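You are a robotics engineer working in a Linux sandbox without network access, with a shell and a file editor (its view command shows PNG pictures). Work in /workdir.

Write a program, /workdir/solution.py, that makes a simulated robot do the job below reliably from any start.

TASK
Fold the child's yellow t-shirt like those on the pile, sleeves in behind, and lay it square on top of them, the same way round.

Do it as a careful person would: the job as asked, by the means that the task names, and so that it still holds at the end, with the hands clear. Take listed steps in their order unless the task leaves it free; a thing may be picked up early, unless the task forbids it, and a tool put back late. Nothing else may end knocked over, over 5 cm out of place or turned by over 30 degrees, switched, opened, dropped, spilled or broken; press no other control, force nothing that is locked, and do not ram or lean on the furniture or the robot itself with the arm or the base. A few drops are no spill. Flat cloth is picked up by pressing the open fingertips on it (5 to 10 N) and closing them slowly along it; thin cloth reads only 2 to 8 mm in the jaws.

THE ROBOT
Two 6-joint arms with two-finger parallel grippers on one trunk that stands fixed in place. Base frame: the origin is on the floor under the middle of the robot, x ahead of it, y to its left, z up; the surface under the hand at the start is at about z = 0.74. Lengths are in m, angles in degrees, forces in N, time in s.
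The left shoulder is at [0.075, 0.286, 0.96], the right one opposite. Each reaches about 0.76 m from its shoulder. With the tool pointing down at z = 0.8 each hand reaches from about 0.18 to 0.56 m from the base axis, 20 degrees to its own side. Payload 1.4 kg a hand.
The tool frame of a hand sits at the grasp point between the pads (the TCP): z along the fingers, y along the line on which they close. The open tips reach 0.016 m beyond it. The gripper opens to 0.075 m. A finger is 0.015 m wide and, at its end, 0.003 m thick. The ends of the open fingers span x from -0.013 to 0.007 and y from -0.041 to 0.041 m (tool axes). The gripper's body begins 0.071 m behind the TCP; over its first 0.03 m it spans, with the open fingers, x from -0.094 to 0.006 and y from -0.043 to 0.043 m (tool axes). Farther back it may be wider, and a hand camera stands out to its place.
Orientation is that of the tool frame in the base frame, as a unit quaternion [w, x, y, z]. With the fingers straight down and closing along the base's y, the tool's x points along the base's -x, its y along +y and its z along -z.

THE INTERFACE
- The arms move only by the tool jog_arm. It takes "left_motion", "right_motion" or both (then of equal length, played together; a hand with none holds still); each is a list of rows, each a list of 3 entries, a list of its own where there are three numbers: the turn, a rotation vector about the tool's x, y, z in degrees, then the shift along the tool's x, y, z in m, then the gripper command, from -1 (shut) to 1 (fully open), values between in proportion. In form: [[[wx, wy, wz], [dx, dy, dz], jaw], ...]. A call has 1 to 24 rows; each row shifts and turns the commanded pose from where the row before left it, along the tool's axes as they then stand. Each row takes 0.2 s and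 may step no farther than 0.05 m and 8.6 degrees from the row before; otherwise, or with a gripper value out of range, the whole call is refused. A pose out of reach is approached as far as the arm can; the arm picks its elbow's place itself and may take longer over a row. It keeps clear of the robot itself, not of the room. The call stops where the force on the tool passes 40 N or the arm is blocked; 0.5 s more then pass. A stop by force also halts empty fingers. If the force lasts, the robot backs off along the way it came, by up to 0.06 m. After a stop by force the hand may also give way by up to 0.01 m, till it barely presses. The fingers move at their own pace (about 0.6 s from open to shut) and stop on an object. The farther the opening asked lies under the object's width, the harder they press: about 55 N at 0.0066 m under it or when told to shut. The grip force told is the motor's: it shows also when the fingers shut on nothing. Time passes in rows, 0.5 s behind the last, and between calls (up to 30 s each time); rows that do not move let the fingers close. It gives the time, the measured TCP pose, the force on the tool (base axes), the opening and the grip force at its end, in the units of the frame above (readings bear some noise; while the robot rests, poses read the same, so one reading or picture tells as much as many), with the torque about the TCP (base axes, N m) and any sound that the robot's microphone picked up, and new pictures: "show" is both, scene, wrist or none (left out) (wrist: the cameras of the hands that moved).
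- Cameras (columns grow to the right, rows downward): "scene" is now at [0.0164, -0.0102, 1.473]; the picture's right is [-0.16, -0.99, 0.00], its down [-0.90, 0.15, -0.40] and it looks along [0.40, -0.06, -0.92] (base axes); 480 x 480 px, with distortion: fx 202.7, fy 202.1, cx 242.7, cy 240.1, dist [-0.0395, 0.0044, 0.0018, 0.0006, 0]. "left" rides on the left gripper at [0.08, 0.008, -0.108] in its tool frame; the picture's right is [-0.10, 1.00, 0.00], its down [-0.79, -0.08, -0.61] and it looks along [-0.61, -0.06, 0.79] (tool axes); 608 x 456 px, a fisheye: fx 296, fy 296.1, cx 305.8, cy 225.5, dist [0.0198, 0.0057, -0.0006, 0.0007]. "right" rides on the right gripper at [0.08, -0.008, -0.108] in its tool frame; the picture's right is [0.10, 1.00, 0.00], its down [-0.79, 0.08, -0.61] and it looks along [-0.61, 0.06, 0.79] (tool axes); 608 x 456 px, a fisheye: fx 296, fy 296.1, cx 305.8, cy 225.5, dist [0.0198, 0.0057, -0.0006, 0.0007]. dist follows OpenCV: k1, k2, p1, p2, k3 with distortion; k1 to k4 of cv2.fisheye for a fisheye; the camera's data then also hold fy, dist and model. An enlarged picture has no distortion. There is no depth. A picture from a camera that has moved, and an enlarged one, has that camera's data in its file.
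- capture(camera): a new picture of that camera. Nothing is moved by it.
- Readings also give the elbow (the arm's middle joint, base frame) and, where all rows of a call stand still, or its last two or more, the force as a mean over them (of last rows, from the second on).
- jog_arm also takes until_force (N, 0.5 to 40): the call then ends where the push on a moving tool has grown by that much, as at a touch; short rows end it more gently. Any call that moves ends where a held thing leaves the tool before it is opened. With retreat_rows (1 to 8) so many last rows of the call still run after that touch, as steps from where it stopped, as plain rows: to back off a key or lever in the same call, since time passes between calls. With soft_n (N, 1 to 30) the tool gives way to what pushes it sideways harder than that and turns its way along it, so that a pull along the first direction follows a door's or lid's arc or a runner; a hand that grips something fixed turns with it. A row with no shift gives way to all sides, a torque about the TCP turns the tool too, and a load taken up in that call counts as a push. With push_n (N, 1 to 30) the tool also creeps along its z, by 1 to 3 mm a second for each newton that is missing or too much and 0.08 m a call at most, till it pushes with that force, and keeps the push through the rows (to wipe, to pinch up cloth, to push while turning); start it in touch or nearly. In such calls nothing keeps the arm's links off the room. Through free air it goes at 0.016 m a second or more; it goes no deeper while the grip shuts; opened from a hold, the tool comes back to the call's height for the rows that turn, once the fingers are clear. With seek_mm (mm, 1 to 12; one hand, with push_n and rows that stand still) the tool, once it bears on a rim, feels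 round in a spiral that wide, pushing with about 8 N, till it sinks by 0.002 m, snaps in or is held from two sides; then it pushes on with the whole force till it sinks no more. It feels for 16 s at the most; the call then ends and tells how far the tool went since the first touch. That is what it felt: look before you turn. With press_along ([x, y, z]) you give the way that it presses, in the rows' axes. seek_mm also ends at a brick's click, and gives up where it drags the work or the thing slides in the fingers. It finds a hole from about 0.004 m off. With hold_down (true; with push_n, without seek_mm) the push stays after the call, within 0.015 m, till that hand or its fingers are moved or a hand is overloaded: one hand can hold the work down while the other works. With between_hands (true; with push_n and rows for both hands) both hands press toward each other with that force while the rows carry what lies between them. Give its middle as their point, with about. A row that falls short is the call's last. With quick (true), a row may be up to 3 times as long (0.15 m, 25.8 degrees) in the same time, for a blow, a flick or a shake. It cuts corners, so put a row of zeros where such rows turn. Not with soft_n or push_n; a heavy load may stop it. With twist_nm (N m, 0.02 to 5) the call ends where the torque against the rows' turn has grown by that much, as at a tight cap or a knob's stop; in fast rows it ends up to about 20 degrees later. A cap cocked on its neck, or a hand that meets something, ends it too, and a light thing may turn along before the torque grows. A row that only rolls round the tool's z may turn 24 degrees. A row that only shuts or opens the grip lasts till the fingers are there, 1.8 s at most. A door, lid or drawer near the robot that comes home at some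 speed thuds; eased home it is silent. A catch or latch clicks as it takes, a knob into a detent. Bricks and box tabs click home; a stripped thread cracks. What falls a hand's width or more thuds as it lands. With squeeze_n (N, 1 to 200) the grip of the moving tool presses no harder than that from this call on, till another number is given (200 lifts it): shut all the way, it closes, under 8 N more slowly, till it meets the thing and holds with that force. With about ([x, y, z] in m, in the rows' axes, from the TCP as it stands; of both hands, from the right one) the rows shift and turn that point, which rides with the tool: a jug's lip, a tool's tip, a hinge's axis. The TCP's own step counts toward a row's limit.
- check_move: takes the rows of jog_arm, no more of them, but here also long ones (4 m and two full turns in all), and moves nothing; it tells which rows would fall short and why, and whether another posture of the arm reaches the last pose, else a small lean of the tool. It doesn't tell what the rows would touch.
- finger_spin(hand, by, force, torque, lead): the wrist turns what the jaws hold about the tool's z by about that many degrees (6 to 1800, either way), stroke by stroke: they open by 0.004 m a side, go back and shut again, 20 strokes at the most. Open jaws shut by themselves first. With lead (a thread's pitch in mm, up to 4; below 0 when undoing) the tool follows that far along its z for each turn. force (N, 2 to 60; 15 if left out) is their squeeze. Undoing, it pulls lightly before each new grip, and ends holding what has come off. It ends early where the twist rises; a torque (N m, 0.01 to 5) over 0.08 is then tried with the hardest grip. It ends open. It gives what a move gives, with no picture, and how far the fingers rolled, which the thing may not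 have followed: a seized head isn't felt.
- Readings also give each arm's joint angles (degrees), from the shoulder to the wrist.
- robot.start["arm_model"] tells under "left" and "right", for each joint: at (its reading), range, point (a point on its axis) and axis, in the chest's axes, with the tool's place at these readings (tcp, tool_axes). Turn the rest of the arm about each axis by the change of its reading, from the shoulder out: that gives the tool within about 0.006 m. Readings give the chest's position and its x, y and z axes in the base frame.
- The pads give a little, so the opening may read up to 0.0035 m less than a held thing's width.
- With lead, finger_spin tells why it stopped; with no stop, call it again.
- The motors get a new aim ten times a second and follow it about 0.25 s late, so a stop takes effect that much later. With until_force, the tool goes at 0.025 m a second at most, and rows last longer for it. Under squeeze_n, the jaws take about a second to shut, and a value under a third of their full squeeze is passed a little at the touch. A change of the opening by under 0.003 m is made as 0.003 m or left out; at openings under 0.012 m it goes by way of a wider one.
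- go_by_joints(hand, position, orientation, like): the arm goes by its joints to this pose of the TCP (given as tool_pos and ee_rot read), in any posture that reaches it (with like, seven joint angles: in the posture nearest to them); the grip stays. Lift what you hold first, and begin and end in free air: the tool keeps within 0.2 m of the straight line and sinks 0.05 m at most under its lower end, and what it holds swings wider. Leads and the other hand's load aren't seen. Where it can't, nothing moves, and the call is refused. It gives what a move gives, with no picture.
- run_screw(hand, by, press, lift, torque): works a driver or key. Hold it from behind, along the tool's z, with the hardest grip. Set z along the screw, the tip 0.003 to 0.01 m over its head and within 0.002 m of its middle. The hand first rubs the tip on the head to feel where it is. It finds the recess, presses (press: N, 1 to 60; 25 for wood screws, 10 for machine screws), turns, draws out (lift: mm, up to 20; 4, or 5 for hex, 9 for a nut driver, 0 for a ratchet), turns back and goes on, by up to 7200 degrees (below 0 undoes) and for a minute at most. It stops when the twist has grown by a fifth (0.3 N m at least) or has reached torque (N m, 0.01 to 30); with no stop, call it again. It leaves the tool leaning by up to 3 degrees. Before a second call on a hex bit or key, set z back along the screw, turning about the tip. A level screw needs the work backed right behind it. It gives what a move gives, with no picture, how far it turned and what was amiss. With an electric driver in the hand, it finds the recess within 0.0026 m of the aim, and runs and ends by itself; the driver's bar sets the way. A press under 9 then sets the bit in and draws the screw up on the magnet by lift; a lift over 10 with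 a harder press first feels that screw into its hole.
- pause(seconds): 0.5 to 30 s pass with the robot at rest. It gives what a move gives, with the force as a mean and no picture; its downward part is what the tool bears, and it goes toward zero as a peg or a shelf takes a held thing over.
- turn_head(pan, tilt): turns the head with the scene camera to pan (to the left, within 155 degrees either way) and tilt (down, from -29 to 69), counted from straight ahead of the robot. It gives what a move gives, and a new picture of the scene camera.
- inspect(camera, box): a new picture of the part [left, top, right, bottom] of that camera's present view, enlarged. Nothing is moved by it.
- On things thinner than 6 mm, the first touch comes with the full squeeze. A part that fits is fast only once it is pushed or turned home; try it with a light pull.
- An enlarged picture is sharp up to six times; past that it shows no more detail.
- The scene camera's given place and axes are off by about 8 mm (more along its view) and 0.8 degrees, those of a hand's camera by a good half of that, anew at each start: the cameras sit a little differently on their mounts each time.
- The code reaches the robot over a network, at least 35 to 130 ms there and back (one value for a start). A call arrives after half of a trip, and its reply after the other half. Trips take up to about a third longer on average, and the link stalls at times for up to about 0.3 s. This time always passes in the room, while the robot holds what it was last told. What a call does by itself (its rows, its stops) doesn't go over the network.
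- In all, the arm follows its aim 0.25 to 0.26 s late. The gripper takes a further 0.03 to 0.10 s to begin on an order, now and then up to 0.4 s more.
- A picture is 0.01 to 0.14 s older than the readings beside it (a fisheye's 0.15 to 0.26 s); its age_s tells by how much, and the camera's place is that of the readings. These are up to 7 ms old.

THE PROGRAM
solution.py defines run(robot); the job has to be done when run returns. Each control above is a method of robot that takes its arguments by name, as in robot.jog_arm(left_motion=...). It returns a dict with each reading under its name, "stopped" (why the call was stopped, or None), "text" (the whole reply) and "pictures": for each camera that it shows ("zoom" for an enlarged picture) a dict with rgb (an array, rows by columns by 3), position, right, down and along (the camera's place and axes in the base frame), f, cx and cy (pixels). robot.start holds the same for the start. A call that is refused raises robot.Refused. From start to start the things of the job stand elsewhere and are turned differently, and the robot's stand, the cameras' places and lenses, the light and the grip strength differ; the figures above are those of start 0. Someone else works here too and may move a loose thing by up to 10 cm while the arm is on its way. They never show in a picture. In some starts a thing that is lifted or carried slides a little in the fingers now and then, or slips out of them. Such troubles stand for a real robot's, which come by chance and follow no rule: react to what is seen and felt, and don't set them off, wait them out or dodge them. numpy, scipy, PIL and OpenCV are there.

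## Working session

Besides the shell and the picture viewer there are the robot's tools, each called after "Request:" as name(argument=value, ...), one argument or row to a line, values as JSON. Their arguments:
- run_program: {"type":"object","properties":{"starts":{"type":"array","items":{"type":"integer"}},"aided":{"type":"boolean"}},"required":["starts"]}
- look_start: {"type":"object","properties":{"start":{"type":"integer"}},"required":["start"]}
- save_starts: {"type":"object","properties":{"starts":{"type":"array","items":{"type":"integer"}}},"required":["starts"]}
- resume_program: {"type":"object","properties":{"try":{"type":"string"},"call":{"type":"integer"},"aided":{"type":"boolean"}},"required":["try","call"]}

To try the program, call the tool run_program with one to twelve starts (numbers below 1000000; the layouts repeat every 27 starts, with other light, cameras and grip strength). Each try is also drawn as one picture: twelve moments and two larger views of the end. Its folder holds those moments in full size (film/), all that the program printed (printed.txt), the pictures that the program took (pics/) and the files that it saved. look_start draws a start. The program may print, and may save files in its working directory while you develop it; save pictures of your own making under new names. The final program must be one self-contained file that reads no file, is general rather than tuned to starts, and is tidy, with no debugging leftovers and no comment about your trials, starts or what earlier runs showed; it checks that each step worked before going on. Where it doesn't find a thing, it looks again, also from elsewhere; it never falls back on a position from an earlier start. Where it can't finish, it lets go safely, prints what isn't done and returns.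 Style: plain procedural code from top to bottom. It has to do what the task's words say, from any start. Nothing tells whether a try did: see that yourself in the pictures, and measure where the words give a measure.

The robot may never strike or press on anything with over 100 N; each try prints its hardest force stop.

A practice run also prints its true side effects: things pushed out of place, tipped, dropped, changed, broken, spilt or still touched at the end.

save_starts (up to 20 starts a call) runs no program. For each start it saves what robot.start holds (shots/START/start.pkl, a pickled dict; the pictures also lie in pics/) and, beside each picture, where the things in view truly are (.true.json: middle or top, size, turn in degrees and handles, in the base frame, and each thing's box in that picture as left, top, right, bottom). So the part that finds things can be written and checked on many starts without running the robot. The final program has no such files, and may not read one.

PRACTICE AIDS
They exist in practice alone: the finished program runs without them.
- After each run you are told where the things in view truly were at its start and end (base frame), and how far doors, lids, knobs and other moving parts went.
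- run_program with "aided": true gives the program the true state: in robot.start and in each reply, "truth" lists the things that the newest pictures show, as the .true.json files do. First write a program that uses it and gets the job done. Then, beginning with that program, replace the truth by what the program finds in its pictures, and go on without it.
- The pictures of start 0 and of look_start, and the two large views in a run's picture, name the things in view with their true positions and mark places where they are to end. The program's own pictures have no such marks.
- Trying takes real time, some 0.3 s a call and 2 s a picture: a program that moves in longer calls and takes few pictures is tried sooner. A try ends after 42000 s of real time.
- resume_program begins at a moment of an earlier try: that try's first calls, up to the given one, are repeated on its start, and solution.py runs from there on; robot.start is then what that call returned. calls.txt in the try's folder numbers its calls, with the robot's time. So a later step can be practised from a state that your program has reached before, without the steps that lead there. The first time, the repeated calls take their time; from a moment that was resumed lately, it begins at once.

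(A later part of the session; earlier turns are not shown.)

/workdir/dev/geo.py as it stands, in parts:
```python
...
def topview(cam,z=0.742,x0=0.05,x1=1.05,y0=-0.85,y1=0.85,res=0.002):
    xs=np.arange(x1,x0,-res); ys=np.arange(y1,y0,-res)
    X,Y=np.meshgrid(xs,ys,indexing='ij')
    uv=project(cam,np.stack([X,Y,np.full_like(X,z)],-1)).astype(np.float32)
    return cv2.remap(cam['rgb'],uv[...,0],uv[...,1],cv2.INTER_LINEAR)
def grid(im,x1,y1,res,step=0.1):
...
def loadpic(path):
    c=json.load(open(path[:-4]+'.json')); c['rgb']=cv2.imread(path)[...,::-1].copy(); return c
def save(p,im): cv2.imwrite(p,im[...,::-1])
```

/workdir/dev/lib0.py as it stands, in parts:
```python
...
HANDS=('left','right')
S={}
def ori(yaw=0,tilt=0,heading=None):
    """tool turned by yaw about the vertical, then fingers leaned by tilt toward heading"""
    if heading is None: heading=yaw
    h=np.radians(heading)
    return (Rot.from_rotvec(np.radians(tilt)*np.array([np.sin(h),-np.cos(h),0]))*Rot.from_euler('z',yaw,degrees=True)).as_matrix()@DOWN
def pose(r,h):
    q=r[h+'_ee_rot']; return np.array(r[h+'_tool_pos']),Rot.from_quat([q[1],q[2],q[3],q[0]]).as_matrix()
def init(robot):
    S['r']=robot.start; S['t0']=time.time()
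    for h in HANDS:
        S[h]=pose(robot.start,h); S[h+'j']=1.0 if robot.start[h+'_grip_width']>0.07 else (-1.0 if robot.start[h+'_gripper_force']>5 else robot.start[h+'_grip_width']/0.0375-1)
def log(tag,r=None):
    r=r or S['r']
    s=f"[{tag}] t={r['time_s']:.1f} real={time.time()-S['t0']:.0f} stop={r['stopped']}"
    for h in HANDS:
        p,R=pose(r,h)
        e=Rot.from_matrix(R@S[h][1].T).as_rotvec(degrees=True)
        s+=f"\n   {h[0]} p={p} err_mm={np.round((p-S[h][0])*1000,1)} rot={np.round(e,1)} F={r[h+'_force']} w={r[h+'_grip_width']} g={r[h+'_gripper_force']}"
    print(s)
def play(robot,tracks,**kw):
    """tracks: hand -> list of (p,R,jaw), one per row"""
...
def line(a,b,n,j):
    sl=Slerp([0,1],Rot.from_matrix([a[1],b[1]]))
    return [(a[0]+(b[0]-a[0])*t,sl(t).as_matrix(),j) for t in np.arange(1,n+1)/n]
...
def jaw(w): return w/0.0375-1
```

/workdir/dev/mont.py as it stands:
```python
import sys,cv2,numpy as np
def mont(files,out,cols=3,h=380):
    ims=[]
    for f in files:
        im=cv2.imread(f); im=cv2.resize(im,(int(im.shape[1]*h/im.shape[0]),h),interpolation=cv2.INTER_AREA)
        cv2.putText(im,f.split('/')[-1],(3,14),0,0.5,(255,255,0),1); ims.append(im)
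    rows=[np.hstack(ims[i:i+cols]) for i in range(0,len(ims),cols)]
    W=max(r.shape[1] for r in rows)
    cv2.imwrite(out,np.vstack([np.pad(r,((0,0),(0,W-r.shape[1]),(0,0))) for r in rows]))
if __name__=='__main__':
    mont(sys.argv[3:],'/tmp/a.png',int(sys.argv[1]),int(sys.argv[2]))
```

View /tmp/a.png

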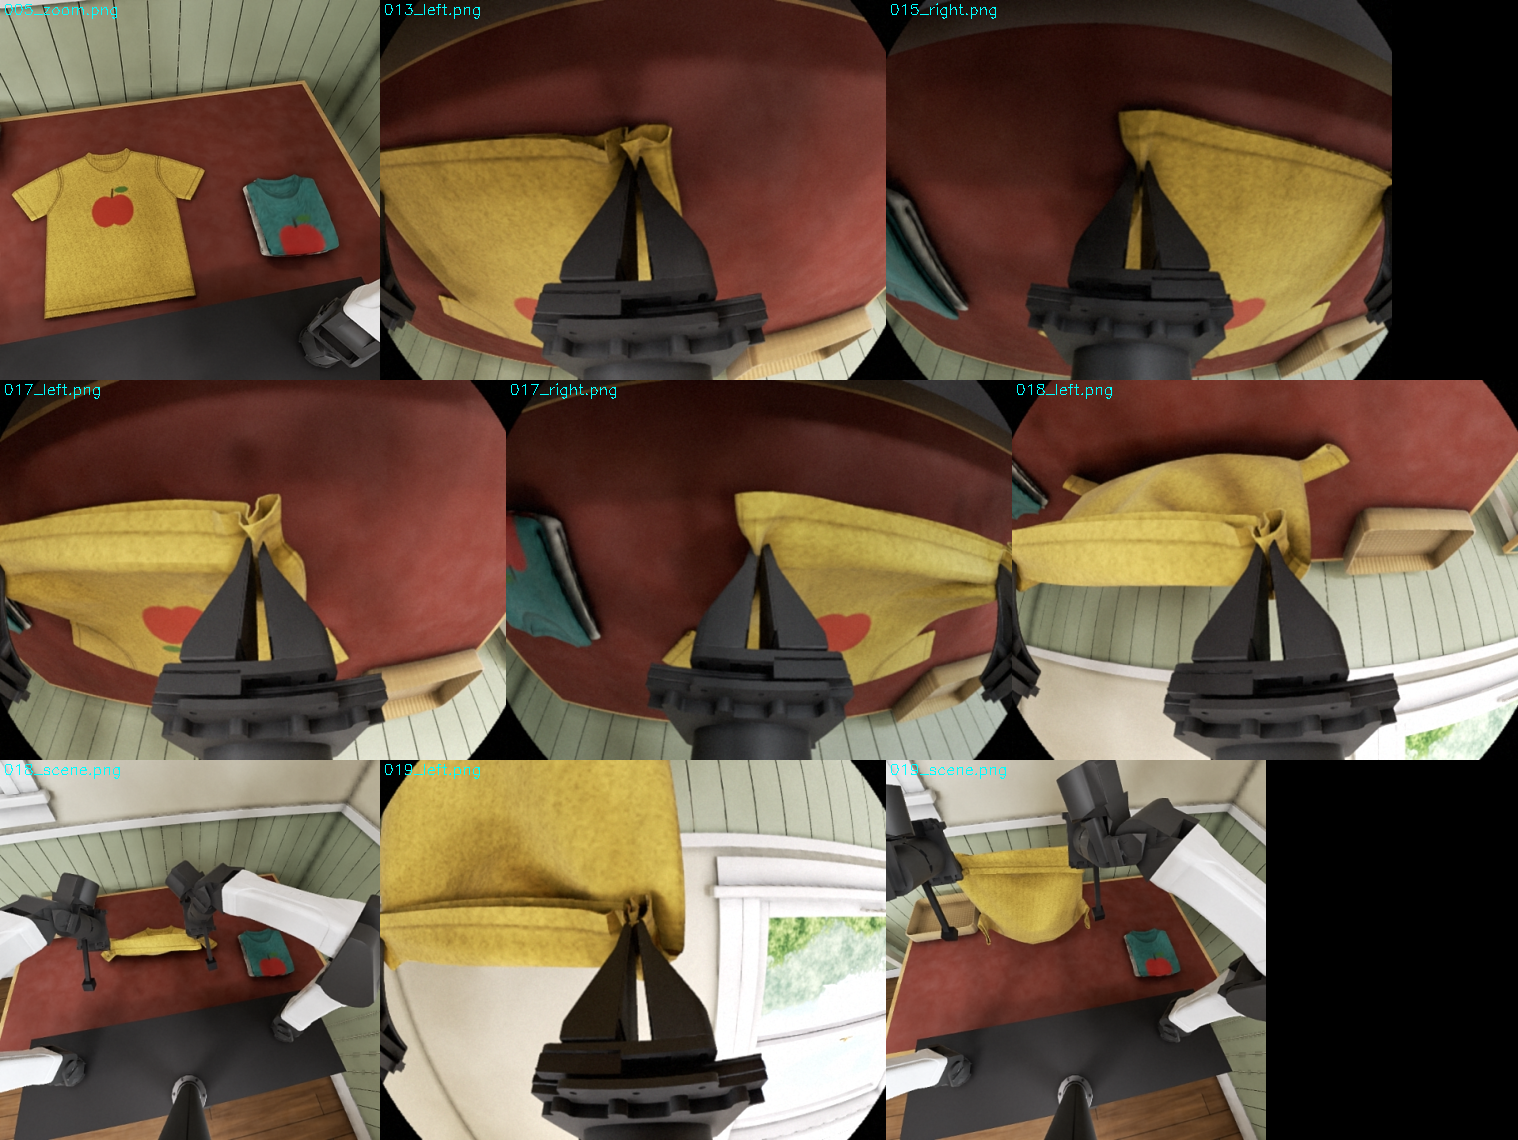

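Request:
save_starts(
  starts=[55,82,109,136,163,190,217,244,271,298],
)

```text
shots/55: start.pkl, pics/000_scene.true.json, pics/000_right.true.json, pics/000_left.true.json
shots/82: start.pkl, pics/000_scene.true.json, pics/000_right.true.json, pics/000_left.true.json
shots/109: start.pkl, pics/000_scene.true.json, pics/000_right.true.json, pics/000_left.true.json
shots/136: start.pkl, pics/000_scene.true.json, pics/000_right.true.json, pics/000_left.true.json
shots/163: start.pkl, pics/000_scene.true.json, pics/000_right.true.json, pics/000_left.true.json
shots/190: start.pkl, pics/000_scene.true.json, pics/000_right.true.json, pics/000_left.true.json
shots/217: start.pkl, pics/000_scene.true.json, pics/000_right.true.json, pics/000_left.true.json
shots/244: start.pkl, pics/000_scene.true.json, pics/000_right.true.json, pics/000_left.true.json
shots/271: start.pkl, pics/000_scene.true.json, pics/000_right.true.json, pics/000_left.true.json
shots/298: start.pkl, pics/000_scene.true.json, pics/000_right.true.json, pics/000_left.true.json
```

```bash
cd /workdir; cat > dev/ik.py <<'E'
import numpy as np
def ik(h,p,R):
    s=1 if h=='left' else -1
    W=np.asarray(p)+R@np.array([-0.044,0,-0.1663])-np.array([0.06,0.3*s,0.96])
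    hd=np.arctan2(W[1],W[0]); er=np.array([np.cos(hd),np.sin(hd),0]); et=np.array([-er[1],er[0],0])
    z=R[:,2]; side=np.arcsin(np.clip(z@et,-1,1)); t=np.arctan2(z@er,-z[2])
    r=W@er-0.02-0.074*np.sin(t); zz=W[2]+0.074*np.cos(t)
    d=np.hypot(r,zz); a,b=0.264,0.25224
    c=np.clip((a*a+d*d-b*b)/(2*a*d),-1,1); e=np.clip((a*a+b*b-d*d)/(2*a*b),-1,1)
    q2=np.arctan2(r,zz)-np.arccos(c)
    q4=np.pi-np.arccos(e)+np.arctan2(0.06,0.245)
    q5=np.pi-t-q2-q4
    x0=-(np.cos(t)*er+np.sin(t)*np.array([0,0,1])); y0=np.cross(z,x0)
    roll=np.arctan2(R[:,0]@y0,R[:,0]@x0)
    return np.degrees([-s*hd,q2,q4,q5,np.pi/2+s*side,-s*roll]),d
E
python3 - <<'E'
import sys; sys.path.insert(0,'dev')
from ik import *; from lib0 import *; import pickle
for s in [0,1]:
  d=pickle.load(open(f'shots/{s}/start.pkl','rb'))
  for h in HANDS: print(ik(h,*pose(d,h)),d[h+'_joint angles'])
E
```

```text
(array([42.9531, 14.7123, 85.9934, 78.8278, 89.4949, 42.4968]), np.float64(0.4170878352166804)) [42.9, 14.8, 0.0, 86.0, 78.9, 89.5, 42.4]
(array([29.5917, 13.1284, 91.5229, 74.9684, 89.5565, 29.0202]), np.float64(0.4019352426349364)) [29.5, 13.1, 0.0, 91.5, 75.0, 89.5, 29.0]
(array([25.0391,  6.0515, 88.4146, 85.1336, 89.6801, 24.5818]), np.float64(0.41057022138940363)) [25.0, 6.0, 0.0, 88.5, 85.1, 89.6, 24.5]
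(array([45.0553, 19.0202, 88.5428, 72.1121, 90.1604, 44.3673]), np.float64(0.4102198823613939)) [45.1, 19.0, 0.0, 88.5, 72.1, 90.2, 44.4]
```

```bash
cd /workdir; cat >> dev/lib0.py <<'E'
def sync():
    for h in HANDS: S[h]=pose(S['r'],h)
def curve(keys,step=0.025,turn=7.5):
    """keys: list of dicts hand->(p,R,jaw) ; straight pieces"""
    cur={h:(S[h][0],S[h][1],S[h+'j']) for h in keys[0]}; tr={h:[] for h in cur}
    for k in keys:
        n=1; G={}
        for h in cur:
            g=k.get(h,(None,))
            G[h]=(np.array(g[0],float) if g[0] is not None else cur[h][0], g[1] if len(g)>1 and g[1] is not None else cur[h][1], g[2] if len(g)>2 else cur[h][2])
            n=max(n,int(np.ceil(np.linalg.norm(G[h][0]-cur[h][0])/k.get('step',step)-1e-6)),int(np.ceil(np.degrees(Rot.from_matrix(cur[h][1].T@G[h][1]).magnitude())/turn)))
        for h in cur: tr[h]+=line(cur[h],G[h],n,G[h][2])
        cur=G
    return tr
def move(robot,*keys,step=0.04,**kw):
    sync(); return play(robot,curve(keys,step),**kw)
def tipz(R,w):
    return max((R@np.array([x,y,0.016]))[2]*-1 for x in (-0.013,0.007) for y in (-w/2-0.003,w/2+0.003))
def pinch(robot,w=0.04,z=0.743,push=7,nclose=5,show=None,**g):
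    """g: hand=(xy,R): xy is where the fingertips meet"""
    def at(h,dz):
        xy,R=g[h]; t=R@np.array([-0.003,0,0.016])
        return ([xy[0]-t[0],xy[1]-t[1],z+tipz(R,w)+dz],R,jaw(w))
    move(robot,{h:at(h,0.04) for h in g})
    move(robot,{h:at(h,0.004) for h in g}); log('above')
    sync()
    js=[jaw(w)]*4+list(np.linspace(jaw(w),-1,nclose+1)[1:])
    kw={'show':show} if show else {}
    r=play(robot,{h:[(*S[h],j) for j in js] for h in g},push_n=push,**kw); log('pinched')
    for h in g: S[h+'j']=-1
def aside(robot,look=True):
    move(robot,dict(left=([0.25,0.50,0.98],ori(30)),right=([0.22,-0.52,0.98],ori(-40))),step=0.048)
    if look: robot.inspect(camera='scene',box=[120,120,360,360])
def truth(r=None):
    for t in (r or S['r']).get('truth',{}).get('things',[]) if isinstance((r or S['r']).get('truth'),dict) else (r or S['r']).get('truth',[]):
        if t['name']=='yellow t-shirt': print('   TRUTH',{k:v for k,v in t.items() if k not in('name','box','corners')})
E
cat > dev/mk.py <<'E'
import sys,pickle,glob
sig={}
for f in glob.glob('shots/*/start.pkl'):
    d=pickle.load(open(f,'rb')); sig[tuple(d['left_tool_pos'][:2]+d['right_tool_pos'][:2])]=int(f.split('/')[1])
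src=''.join(open(f).read() for f in sys.argv[1:])
src+=f"\nSIG={sig}\ndef which(robot):\n    d=robot.start; k=np.array(d['left_tool_pos'][:2]+d['right_tool_pos'][:2])\n    return min((np.abs(np.array(a)-k).sum(),b) for a,b in SIG.items())[1]\n"
open('solution.py','w').write(src)
E
cat > dev/e2.py <<'E'
def flip(robot,across):
    if across:
        RL,RR=ori(-90),ori(90); a,b=(0.236,0.188),(0.227,-0.105)
    else:
        RL,RR=ori(0),ori(0); a,b=(0.237,0.183),(0.228,-0.10)
    pinch(robot,w=0.035,left=(a,RL),right=(b,RR),show='wrist')
    yl,yr=S['r']['left_tool_pos'][1],S['r']['right_tool_pos'][1]
    def k(x,z,t):
        T=Rot.from_rotvec([0,-np.radians(t),0]).as_matrix()
        return dict(left=([x,yl,z],T@RL),right=([x,yr,z],T@RR))
    move(robot,k(0.25,0.85,0),k(0.27,1.0,10),k(0.27,1.22,50),step=0.035,show='both'); log('up'); truth()
    move(robot,k(0.20,1.21,60),k(0.26,1.15,50),k(0.36,1.07,40),k(0.63,0.775,30),step=0.035,show='both'); log('laid'); truth()
    move(robot,dict(left=(None,None,0),right=(None,None,0)),dict(left=(None,),right=(None,)),dict(left=(None,),right=(None,)),k(0.635,0.86,35),show='both'); log('released'); truth()
def side(robot):
    pinch(robot,w=0.035,left=((0.265,0.197),ori(0)),right=((0.38,-0.12),ori(0)),show='wrist')
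    def k(s,z): return dict(left=([0.262,0.197-s,z],),right=([0.377,-0.12+s,z],))
    move(robot,k(0.02,0.80),k(0.06,0.815),k(0.11,0.80),step=0.02,show='both'); log('over')
    move(robot,dict(left=([0.262,0.062,0.772],),right=([0.377,0.015,0.772],)),step=0.02,show='both'); log('over')
    move(robot,dict(left=(None,None,0),right=(None,None,0)),dict(left=(None,),right=(None,)),dict(left=(None,),right=(None,)),dict(left=([0.262,0.062,0.86],),right=([0.377,0.015,0.86],)),show='both'); log('released'); truth()
def under(robot):
    pinch(robot,w=0.04,left=((0.30,0.134),ori(0)),right=((0.49,-0.061),ori(0,15,20)),show='wrist')
    def k(s,z,s2,z2): return dict(left=([0.297,0.134-s,z],),right=([0.48,-0.061+s2,z2],))
    move(robot,k(0.0,0.88,0,0.93),step=0.025,show='both'); log('up')
    move(robot,k(0.06,0.84,-0.06,0.93),k(-0.04,0.775,-0.02,0.93),step=0.025,show='both'); log('left under')
    move(robot,dict(left=(None,None,0),right=(None,)),dict(left=(None,)),dict(left=(None,)),dict(left=([0.25,0.3,0.95],)))
    move(robot,dict(right=([0.48,-0.15,0.775],)),step=0.025,show='both'); log('right under')
    move(robot,dict(right=(None,None,0)),dict(right=(None,)),dict(right=(None,)),dict(right=([0.47,-0.15,0.86],)))
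def run(robot):
    init(robot); n=which(robot); print('start',n); truth()
    robot.turn_head(pan=0,tilt=62)
    {28:lambda:flip(robot,True),55:lambda:flip(robot,False),82:lambda:side(robot),109:lambda:under(robot)}[n]()
    aside(robot); log('end')
E
python3 dev/mk.py dev/lib0.py dev/e2.py; python3 -c "
import pickle
for s in [28,55,82,109]: d=pickle.load(open(f'shots/{s}/start.pkl','rb')); print(d['left_tool_pos'],d['right_tool_pos'])"
```

```text
[0.335, 0.2112, 0.9524] [0.3257, -0.082, 0.9525]
[0.3409, 0.1985, 0.9827] [0.3184, -0.1007, 0.9529]
[0.3333, 0.215, 0.9523] [0.2631, -0.0725, 0.9798]
[0.3412, 0.1982, 0.9525] [0.3155, -0.108, 0.9527]
```

Request:
run_program(
  starts=[28,55,82,109],
  aided=true,
)

```text
start 28: the program ran to its end; ended at 21 s after 9 calls; force stops 0; side effects: none; picture: runs/006_start28/film.png
truly, at the start (base frame, m): yellow t-shirt middle [0.452, 0.035, 0.742], its own corners (two of the hem, then the upper outer ends) [[0.225, 0.208, 0.742], [0.216, -0.125, 0.742], [0.559, -0.22, 0.743], [0.574, 0.284, 0.743]], the middle of its top edge [0.655, 0.029, 0.742], 100% lying open; folded teal t-shirt middle [0.369, -0.397, 0.771], turned -93.0 degrees; folded white t-shirt middle [0.379, -0.397, 0.75], turned -96.0 degrees
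truly, at the end (base frame, m): yellow t-shirt middle [0.26, 0.054, 0.759], its own corners (two of the hem, then the upper outer ends) [[0.223, 0.181, 0.799], [0.162, -0.085, 0.753], [0.276, -0.139, 0.741], [0.293, 0.247, 0.741]], the middle of its top edge [0.27, 0.074, 0.741], 35% lying open; folded teal t-shirt middle [0.369, -0.397, 0.771], turned -93.0 degrees; folded white t-shirt middle [0.379, -0.397, 0.75], turned -96.0 degrees
start 28
   TRUTH {'centre': [0.452, 0.035, 0.742], 'top_z': 0.75, 'own_corners': [[0.225, 0.208, 0.742], [0.216, -0.125, 0.742], [0.559, -0.22, 0.743], [0.574, 0.284, 0.743]], 'lies_open': 1.0, 'neck': [0.655, 0.029, 0.742]}
[above] t=5.1 real=17 stop=None
   l p=[0.2319 0.1945 0.7647] err_mm=[-4.1  3.5  1.7] rot=[ 0.7  1.2 -0.2] F=[0.4, 0.9, 0.6] w=0.035 g=0.1
   r p=[ 0.2259 -0.1108  0.7644] err_mm=[-1.1 -2.8  1.4] rot=[-1.1  0.4  0.1] F=[0.2, -0.7, 0.6] w=0.035 g=0.1
[pinched] t=8.7 real=116 stop=None
   l p=[0.2418 0.1917 0.7582] err_mm=[ 9.9 -2.8 -6.5] rot=[-0.5 -2.4 -0.3] F=[0.0, -2.2, 6.3] w=0.0034 g=50.8
   r p=[ 0.2318 -0.1064  0.7592] err_mm=[ 5.9  4.4 -5.2] rot=[ 0.9 -1.2  0.6] F=[-0.4, -1.2, 9.1] w=0.0029 g=51.4
[up] t=12.2 real=206 stop=None
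   l p=[0.2707 0.1887 1.1836] err_mm=[  0.7  -3.  -36.4] rot=[-1.2  7.6 -1.5] F=[-0.4, 1.3, -1.8] w=0.0032 g=50.9
   r p=[ 0.272  -0.1076  1.1497] err_mm=[  2.   -1.2 -70.3] rot=[ 1.3 13.2  1.3] F=[0.6, 1.2, -0.6] w=0.0027 g=50.8
   TRUTH {'centre': [0.286, 0.063, 0.942], 'top_z': 1.178, 'own_corners': [[0.275, 0.201, 1.168], [0.283, -0.123, 1.128], [0.278, -0.135, 0.784], [0.274, 0.249, 0.828]], 'lies_open': 0.12, 'neck': [0.277, 0.093, 0.744]}
[laid] t=13.0 real=228 stop=None
   l p=[0.2634 0.189  1.1862] err_mm=[-366.6   -2.7  411.2] rot=[ -1.2 -14.7  -1.3] F=[1.2, -1.1, 0.2] w=0.0032 g=51.4
   r p=[ 0.2633 -0.1076  1.1551] err_mm=[-366.7   -1.2  380.1] rot=[ 1.2 -9.8  1.5] F=[0.3, 1.0, 1.1] w=0.0027 g=50.6
   TRUTH {'centre': [0.28, 0.058, 0.946], 'top_z': 1.181, 'own_corners': [[0.268, 0.202, 1.171], [0.276, -0.123, 1.134], [0.261, -0.121, 0.788], [0.264, 0.22, 0.825]], 'lies_open': 0.13, 'neck': [0.267, 0.086, 0.747]}
[released] t=17.1 real=278 stop=None
   l p=[0.644  0.2095 0.8725] err_mm=[ 9.  17.8 12.5] rot=[ 0.6 -2.1  1.9] F=[-2.5, 1.0, 0.4] w=0.0372 g=0.0
   r p=[ 0.6462 -0.118   0.8765] err_mm=[ 11.2 -11.6  16.5] rot=[ 0.4 -2.5 -2. ] F=[-4.3, -1.6, 0.4] w=0.0376 g=0.0
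   TRUTH {'centre': [0.26, 0.054, 0.759], 'top_z': 0.802, 'own_corners': [[0.223, 0.181, 0.799], [0.162, -0.085, 0.753], [0.276, -0.139, 0.741], [0.293, 0.247, 0.741]], 'lies_open': 0.35, 'neck': [0.27, 0.074, 0.741]}
[end] t=21.4 real=288 stop=None
   l p=[0.2566 0.5052 0.9849] err_mm=[6.6 5.2 4.9] rot=[ 1.4  0.9 -1.6] F=[-1.3, -1.1, 0.2] w=0.0372 g=0.1
   r p=[ 0.2278 -0.5308  0.9868] err_mm=[  7.8 -10.8   6.8] rot=[-1.7  1.2  1.3] F=[-1.9, 0.9, -1.3] w=0.0376 g=0.1

start 55: the program ran to its end; ended at 20 s after 9 calls; force stops 0; side effects: none; picture: runs/006_start55/film.png
truly, at the start (base frame, m): yellow t-shirt middle [0.452, 0.035, 0.742], its own corners (two of the hem, then the upper outer ends) [[0.225, 0.208, 0.742], [0.216, -0.125, 0.742], [0.559, -0.22, 0.743], [0.574, 0.284, 0.743]], the middle of its top edge [0.655, 0.029, 0.742], 100% lying open; folded teal t-shirt middle [0.369, -0.398, 0.771], turned -93.0 degrees; folded white t-shirt middle [0.379, -0.398, 0.75], turned -96.0 degrees
truly, at the end (base frame, m): yellow t-shirt middle [0.292, 0.05, 0.758], its own corners (two of the hem, then the upper outer ends) [[0.377, 0.109, 0.767], [0.366, -0.08, 0.771], [0.3, -0.139, 0.741], [0.205, 0.192, 0.741]], the middle of its top edge [0.277, 0.056, 0.742], 34% lying open; folded teal t-shirt middle [0.369, -0.398, 0.771], turned -93.0 degrees; folded white t-shirt middle [0.379, -0.398, 0.75], turned -96.0 degrees
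start 55
   TRUTH {'centre': [0.452, 0.035, 0.742], 'top_z': 0.75, 'own_corners': [[0.225, 0.208, 0.742], [0.216, -0.125, 0.742], [0.559, -0.22, 0.743], [0.574, 0.284, 0.743]], 'lies_open': 1.0, 'neck': [0.655, 0.029, 0.742]}
[above] t=4.1 real=16 stop=None
   l p=[0.2385 0.1804 0.7623] err_mm=[ 4.5 -2.6 -0.7] rot=[-0.2 -0.6  0.3] F=[0.5, 0.2, 1.1] w=0.035 g=0.0
   r p=[ 0.2274 -0.0972  0.76  ] err_mm=[ 2.4  2.8 -3. ] rot=[ 0. -0.  0.] F=[-0.5, -0.3, 0.7] w=0.035 g=0.0
[pinched] t=7.5 real=115 stop=None
   l p=[0.2417 0.1787 0.7576] err_mm=[ 3.2 -1.7 -4.7] rot=[-0.2 -0.7  0.5] F=[0.9, -0.2, 8.7] w=0.0022 g=44.5
   r p=[ 0.2288 -0.089   0.7579] err_mm=[ 1.4  8.2 -2.1] rot=[ 2.1 -0.5 -0.3] F=[-0.3, -0.4, 6.6] w=0.0024 g=44.0
[up] t=10.8 real=193 stop=None
   l p=[0.2705 0.1709 1.1541] err_mm=[  0.5  -7.8 -65.9] rot=[-1.3 11.3 -1.1] F=[-0.7, 0.1, -1.7] w=0.0022 g=43.8
   r p=[ 0.2666 -0.0821  1.1216] err_mm=[ -3.4   6.9 -98.4] rot=[-0.7 16.8  0.3] F=[0.2, 0.4, -1.3] w=0.0024 g=43.9
   TRUTH {'centre': [0.292, 0.045, 0.937], 'top_z': 1.158, 'own_corners': [[0.268, 0.173, 1.122], [0.272, -0.1, 1.09], [0.284, -0.137, 0.802], [0.236, 0.168, 0.822]], 'lies_open': 0.19, 'neck': [0.283, 0.058, 0.742]}
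[laid] t=11.7 real=215 stop=None
   l p=[0.2511 0.1728 1.1683] err_mm=[-378.9   -5.9  393.3] rot=[ -0.7 -14.   -0.9] F=[0.8, 0.1, 0.2] w=0.0022 g=44.8
   r p=[ 0.2614 -0.0832  1.1283] err_mm=[-368.6    5.8  353.3] rot=[-0.4 -5.6  0.5] F=[1.0, 1.6, 1.5] w=0.0024 g=43.7
   TRUTH {'centre': [0.284, 0.05, 0.95], 'top_z': 1.173, 'own_corners': [[0.251, 0.174, 1.136], [0.268, -0.101, 1.097], [0.298, -0.111, 0.804], [0.237, 0.17, 0.835]], 'lies_open': 0.19, 'neck': [0.267, 0.063, 0.75]}
[released] t=16.1 real=261 stop=None
   l p=[0.6389 0.2012 0.8706] err_mm=[ 3.9 22.5 10.6] rot=[ 1.2 -1.5  1.8] F=[-3.5, 1.0, -0.4] w=0.0372 g=0.0
   r p=[ 0.6408 -0.1011  0.8647] err_mm=[  5.8 -12.1   4.7] rot=[-0.5 -1.3 -1.4] F=[-4.6, -1.0, 0.3] w=0.0374 g=0.1
   TRUTH {'centre': [0.292, 0.05, 0.758], 'top_z': 0.809, 'own_corners': [[0.377, 0.109, 0.767], [0.366, -0.08, 0.771], [0.3, -0.139, 0.741], [0.205, 0.192, 0.741]], 'lies_open': 0.34, 'neck': [0.277, 0.056, 0.742]}
[end] t=19.4 real=272 stop=None
   l p=[0.2541 0.5027 0.981 ] err_mm=[4.1 2.7 1. ] rot=[ 0.5 -0.1  0.7] F=[-1.9, -1.7, -0.9] w=0.0372 g=0.0
   r p=[ 0.2289 -0.526   0.9859] err_mm=[ 8.9 -6.   5.9] rot=[-1.1 -0.7 -0.5] F=[-1.0, 1.0, -0.1] w=0.0374 g=0.0

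start 82: the program ran to its end; ended at 20 s after 9 calls; force stops 0; side effects: none; picture: runs/006_start82/film.png
truly, at the start (base frame, m): yellow t-shirt middle [0.452, 0.035, 0.742], its own corners (two of the hem, then the upper outer ends) [[0.225, 0.208, 0.742], [0.216, -0.125, 0.742], [0.559, -0.22, 0.743], [0.574, 0.284, 0.743]], the middle of its top edge [0.655, 0.029, 0.742], 100% lying open; folded teal t-shirt middle [0.369, -0.397, 0.771], turned -93.0 degrees; folded white t-shirt middle [0.379, -0.397, 0.75], turned -96.0 degrees
truly, at the end (base frame, m): yellow t-shirt middle [0.445, 0.025, 0.744], its own corners (two of the hem, then the upper outer ends) [[0.228, 0.074, 0.759], [0.218, -0.117, 0.742], [0.551, -0.223, 0.742], [0.531, 0.263, 0.742]], the middle of its top edge [0.647, 0.027, 0.742], 91% lying open; folded teal t-shirt middle [0.369, -0.397, 0.771], turned -93.0 degrees; folded white t-shirt middle [0.379, -0.397, 0.75], turned -96.0 degrees
start 82
   TRUTH {'centre': [0.452, 0.035, 0.742], 'top_z': 0.75, 'own_corners': [[0.225, 0.208, 0.742], [0.216, -0.125, 0.742], [0.559, -0.22, 0.743], [0.574, 0.284, 0.743]], 'lies_open': 1.0, 'neck': [0.655, 0.029, 0.742]}
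[above] t=4.0 real=15 stop=None
   l p=[0.2591 0.1977 0.7635] err_mm=[-2.9  0.7  0.5] rot=[0.5 0.3 0.1] F=[0.5, 0.2, 0.3] w=0.0351 g=0.2
   r p=[ 0.3761 -0.1201  0.7646] err_mm=[-0.9 -0.1  1.6] rot=[0.  0.2 0. ] F=[-0.1, -0.2, 1.3] w=0.0351 g=0.1
[pinched] t=11.8 real=208 stop=None
   l p=[0.262  0.1924 0.7567] err_mm=[ 2.9 -5.3 -6.8] rot=[-1.7 -0.3  0.6] F=[1.9, -0.6, 9.3] w=0.0032 g=51.1
   r p=[ 0.3771 -0.115   0.7568] err_mm=[ 1.   5.1 -7.8] rot=[1.4 0.3 0.3] F=[1.3, 1.2, 7.2] w=0.0 g=39.6
[over] t=14.2 real=263 stop=None
   l p=[0.2622 0.0895 0.797 ] err_mm=[ 0.2  2.5 -3. ] rot=[ 0.7  0.1 -0.8] F=[-1.3, 0.3, 0.1] w=0.0032 g=51.0
   r p=[ 0.3785 -0.0134  0.7933] err_mm=[ 1.5 -3.4 -6.7] rot=[-0.6 -1.2  1.2] F=[-2.9, -1.3, 1.6] w=0.0 g=39.3
[over] t=15.1 real=280 stop=None
   l p=[0.2617 0.077  0.7861] err_mm=[-0.3 15.  14.1] rot=[0.2 0.2 0.3] F=[-1.9, 0.4, 0.9] w=0.0032 g=51.4
   r p=[ 0.3765 -0.0041  0.7849] err_mm=[ -0.5 -19.1  12.9] rot=[-0.3  0.3 -0.2] F=[-1.6, -2.4, 0.3] w=0.0 g=39.6
[released] t=16.7 real=300 stop=None
   l p=[0.2634 0.0739 0.7879] err_mm=[  1.4  11.9 -72.1] rot=[-0.2 -0.3  0.1] F=[0.2, 0.1, -1.0] w=0.0372 g=0.0
   r p=[0.3788 0.0022 0.8003] err_mm=[  1.8 -12.8 -59.7] rot=[ 0.  -0.1 -0.1] F=[-1.0, -0.6, -1.3] w=0.038 g=0.0
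   TRUTH {'centre': [0.445, 0.025, 0.744], 'top_z': 0.766, 'own_corners': [[0.228, 0.074, 0.759], [0.218, -0.117, 0.742], [0.551, -0.223, 0.742], [0.531, 0.263, 0.742]], 'lies_open': 0.91, 'neck': [0.647, 0.027, 0.742]}
[end] t=19.7 real=307 stop=None
   l p=[0.2495 0.5044 0.9832] err_mm=[-0.5  4.4  3.2] rot=[ 1.5 -0.9  1.2] F=[-1.7, -0.5, 0.2] w=0.0372 g=0.0
   r p=[ 0.2153 -0.523   0.9862] err_mm=[-4.7 -3.   6.2] rot=[-1.8 -0.6 -1.8] F=[-0.9, 1.2, -1.0] w=0.038 g=0.0

start 109: the program ran to its end; ended at 25 s after 11 calls; force stops 0; side effects: none; picture: runs/006_start109/film.png
truly, at the start (base frame, m): yellow t-shirt middle [0.452, 0.035, 0.742], its own corners (two of the hem, then the upper outer ends) [[0.225, 0.208, 0.742], [0.216, -0.125, 0.742], [0.559, -0.22, 0.743], [0.574, 0.284, 0.743]], the middle of its top edge [0.655, 0.029, 0.742], 100% lying open; folded teal t-shirt middle [0.369, -0.398, 0.771], turned -93.0 degrees; folded white t-shirt middle [0.379, -0.398, 0.75], turned -96.0 degrees
truly, at the end (base frame, m): yellow t-shirt middle [0.422, 0.064, 0.745], its own corners (two of the hem, then the upper outer ends) [[0.219, 0.144, 0.742], [0.197, -0.045, 0.742], [0.521, -0.185, 0.743], [0.489, 0.288, 0.742]], the middle of its top edge [0.618, 0.06, 0.742], 84% lying open; folded teal t-shirt middle [0.369, -0.398, 0.771], turned -93.0 degrees; folded white t-shirt middle [0.379, -0.398, 0.75], turned -96.0 degrees
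start 109
   TRUTH {'centre': [0.452, 0.035, 0.742], 'top_z': 0.75, 'own_corners': [[0.225, 0.208, 0.742], [0.216, -0.125, 0.742], [0.559, -0.22, 0.743], [0.574, 0.284, 0.743]], 'lies_open': 1.0, 'neck': [0.655, 0.029, 0.742]}
[above] t=4.0 real=19 stop=None
   l p=[0.2985 0.134  0.7624] err_mm=[ 1.5  0.  -0.6] rot=[ 0.1 -0.2  0. ] F=[-0.2, 0.3, 1.0] w=0.04 g=0.1
   r p=[ 0.4832 -0.0633  0.7648] err_mm=[ 0.  -0.9 -1.4] rot=[ 0.2 -0.  -0.2] F=[1.4, 1.3, 1.2] w=0.04 g=0.1
[pinched] t=12.2 real=251 stop=None
   l p=[0.2979 0.1349 0.7574] err_mm=[-0.6  0.9 -5. ] rot=[0.1 0.2 0.5] F=[0.2, 0.5, 7.8] w=0.0035 g=36.4
   r p=[ 0.4864 -0.0637  0.7606] err_mm=[ 3.2 -0.4 -4.2] rot=[-0.6  0.1  0.5] F=[-3.3, -2.1, 9.1] w=0.0 g=27.4
[up] t=14.1 real=294 stop=None
   l p=[0.2996 0.1298 0.8753] err_mm=[ 2.6 -4.2 -4.7] rot=[-0.7 -1.4 -0.1] F=[0.2, 0.6, -0.8] w=0.0034 g=35.0
   r p=[ 0.4864 -0.0577  0.9236] err_mm=[ 6.4  3.3 -6.4] rot=[ 0.9 -1.9  0.6] F=[0.8, -0.1, -0.1] w=0.0 g=27.1
[left under] t=16.3 real=333 stop=None
   l p=[0.2909 0.1779 0.779 ] err_mm=[-6.1  3.9  4. ] rot=[0.9 1.2 1.4] F=[0.4, -0.1, 0.6] w=0.0034 g=36.1
   r p=[ 0.475  -0.0841  0.9335] err_mm=[-5.  -3.1  3.5] rot=[-0.5  0.5  0.1] F=[-2.2, -1.8, -0.8] w=0.0 g=26.7
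[right under] t=20.8 real=364 stop=None
   l p=[0.2533 0.3034 0.9474] err_mm=[-5.3  0.7  1.6] rot=[-0.1  1.3 -0.8] F=[0.2, 0.1, -0.7] w=0.0374 g=0.0
   r p=[ 0.4733 -0.1522  0.7755] err_mm=[-6.7 -2.2  0.5] rot=[-1.   1.3 -1.3] F=[-0.6, 0.0, 1.0] w=0.0 g=26.8
[end] t=25.3 real=374 stop=None
   l p=[0.2516 0.501  0.9782] err_mm=[ 1.6  1.  -1.8] rot=[ 0.4 -0.1 -0.1] F=[-0.3, -1.2, -1.4] w=0.0374 g=0.1
   r p=[ 0.2256 -0.5256  0.9872] err_mm=[ 5.6 -5.6  7.2] rot=[-0.7 -0.2 -0.9] F=[-1.5, 0.6, -1.0] w=0.0381 g=0.1
```

```bash
cd /workdir; ls runs
```

```text
002_start1
004_start1
006_start109
006_start28
006_start55
006_start82
```

```bash
cd /workdir; ls runs/006_start82/pics/*.png runs/006_start109/pics/*.png | xargs -n1 basename | tr '\n' ' '; P=runs/006_start82/pics; Q=runs/006_start109/pics; python3 dev/mont.py 3 380 $P/00[5]_left.png $P/006_left.png $P/007_left.png  $P/008_left.png $P/*zoom.png $Q/*zoom.png $Q/006_left.png $Q/006_right.png $Q/007_left.png
```

```text
000_left.png 000_right.png 000_scene.png 001_scene.png 004_left.png 004_right.png 006_left.png 006_right.png 006_scene.png 007_left.png 007_right.png 007_scene.png 009_right.png 009_scene.png 012_zoom.png 000_left.png 000_right.png 000_scene.png 001_scene.png 004_left.png 004_right.png 006_left.png 006_right.png 006_scene.png 007_left.png 007_right.png 007_scene.png 008_left.png 008_right.png 008_scene.png 010_zoom.png [ WARN:0@0.010] global loadsave.cpp:275 findDecoder imread_('runs/006_start82/pics/00[5]_left.png'): can't open/read file: check file path/integrity
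Traceback (most recent call last):
  File "/workdir/dev/mont.py", line 11, in <module>
    mont(sys.argv[3:],'/tmp/a.png',int(sys.argv[1]),int(sys.argv[2]))
    ~~~~^^^^^^^^^^^^^^^^^^^^^^^^^^^^^^^^^^^^^^^^^^^^^^^^^^^^^^^^^^^^^
  File "/workdir/dev/mont.py", line 5, in mont
    im=cv2.imread(f); im=cv2.resize(im,(int(im.shape[1]*h/im.shape[0]),h),interpolation=cv2.INTER_AREA)
                                            ^^^^^^^^
AttributeError: 'NoneType' object has no attribute 'shape'
```

```bash
cd /workdir; ls runs/006_start82/pics/*.png | xargs -n1 basename | tr '\n' ' '; echo; ls runs/006_start109/pics/*.png | xargs -n1 basename | tr '\n' ' '; P=runs/006_start82/pics; Q=runs/006_start109/pics; python3 dev/mont.py 3 380 $P/004_left.png $P/006_left.png $P/007_left.png  $P/*zoom.png $Q/*zoom.png $Q/004_right.png $Q/006_left.png $Q/006_right.png $Q/007_left.png
```

```text
000_left.png 000_right.png 000_scene.png 001_scene.png 004_left.png 004_right.png 006_left.png 006_right.png 006_scene.png 007_left.png 007_right.png 007_scene.png 008_left.png 008_right.png 008_scene.png 010_zoom.png 
000_left.png 000_right.png 000_scene.png 001_scene.png 004_left.png 004_right.png 006_left.png 006_right.png 006_scene.png 007_left.png 007_right.png 007_scene.png 009_right.png 009_scene.png 012_zoom.png 
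```

View /tmp/a.png

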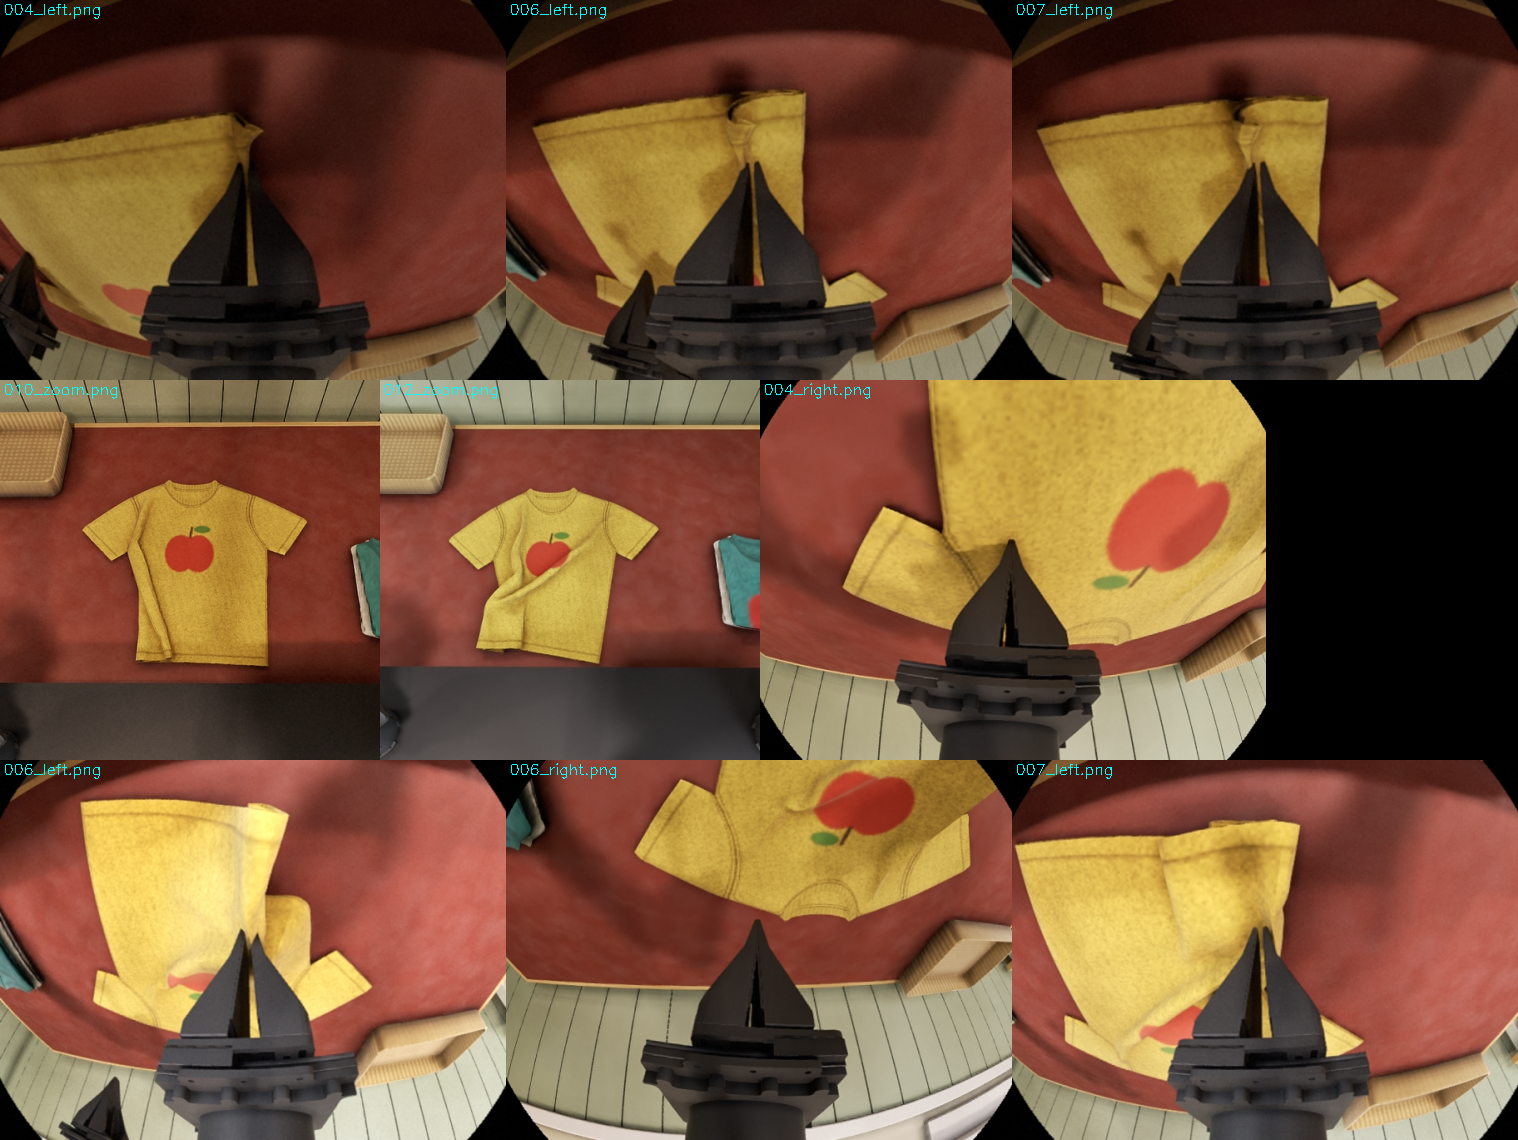

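```bash
cd /workdir; python3 - <<'E'
import sys; sys.path.insert(0,'dev')
from geo import *
c=loadpic('runs/004_start1/pics/005_zoom.png')
tv=topview(c,0.743,0.15,0.75,-0.55,0.35,0.001)
im=grid(tv,0.75,0.35,0.001,0.05)
for p in [[0.225, 0.208], [0.216, -0.125], [0.559, -0.22], [0.574, 0.284],[0.655,0.029]]:
    cv2.circle(im,(int((0.35-p[1])*1000),int((0.75-p[0])*1000)),3,(0,0,255),-1)
save('/tmp/a.png',im)
R,G,B=[tv[...,i].astype(float) for i in range(3)]
m=((G-B)/(R+G+B+1)>0.15).astype(np.uint8)
cs,_=cv2.findContours(m,cv2.RETR_EXTERNAL,cv2.CHAIN_APPROX_NONE); k=max(cs,key=cv2.contourArea)
P=cv2.approxPolyDP(k,2.5,True)[:,0].astype(float); P=np.c_[0.75-P[:,1]/1000,0.35-P[:,0]/1000]
i=np.argsort(P[:,0])[:2]; o=P[i].mean(0); v=P[i[0]]-P[i[1]]; v*=np.sign(v[1]); print(np.linalg.norm(v)); v/=np.linalg.norm(v); u=np.array([v[1],-v[0]])
print(np.round(np.c_[(P-o)@u,(P-o)@v],3).tolist())
E
```

```text
0.3320737869811467
[[0.344, 0.263], [0.345, 0.259], [0.335, 0.259], [0.337, 0.263], [0.253, 0.211], [0.249, 0.201], [0.261, 0.175], [0.257, 0.171], [0.154, 0.168], [0.159, 0.17], [0.102, 0.168], [0.097, 0.171], [0.004, 0.17], [0.005, 0.167], [0.0, 0.166], [-0.0, -0.166], [0.257, -0.167], [0.259, -0.175], [0.249, -0.2], [0.255, -0.208], [0.338, -0.26], [0.339, -0.255], [0.342, -0.259], [0.35, -0.255], [0.407, -0.157], [0.445, -0.064], [0.457, -0.052], [0.445, -0.032], [0.441, -0.007], [0.442, 0.025], [0.448, 0.043], [0.455, 0.052], [0.454, 0.06], [0.443, 0.071], [0.414, 0.144], [0.407, 0.147], [0.411, 0.152], [0.358, 0.25]]
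```

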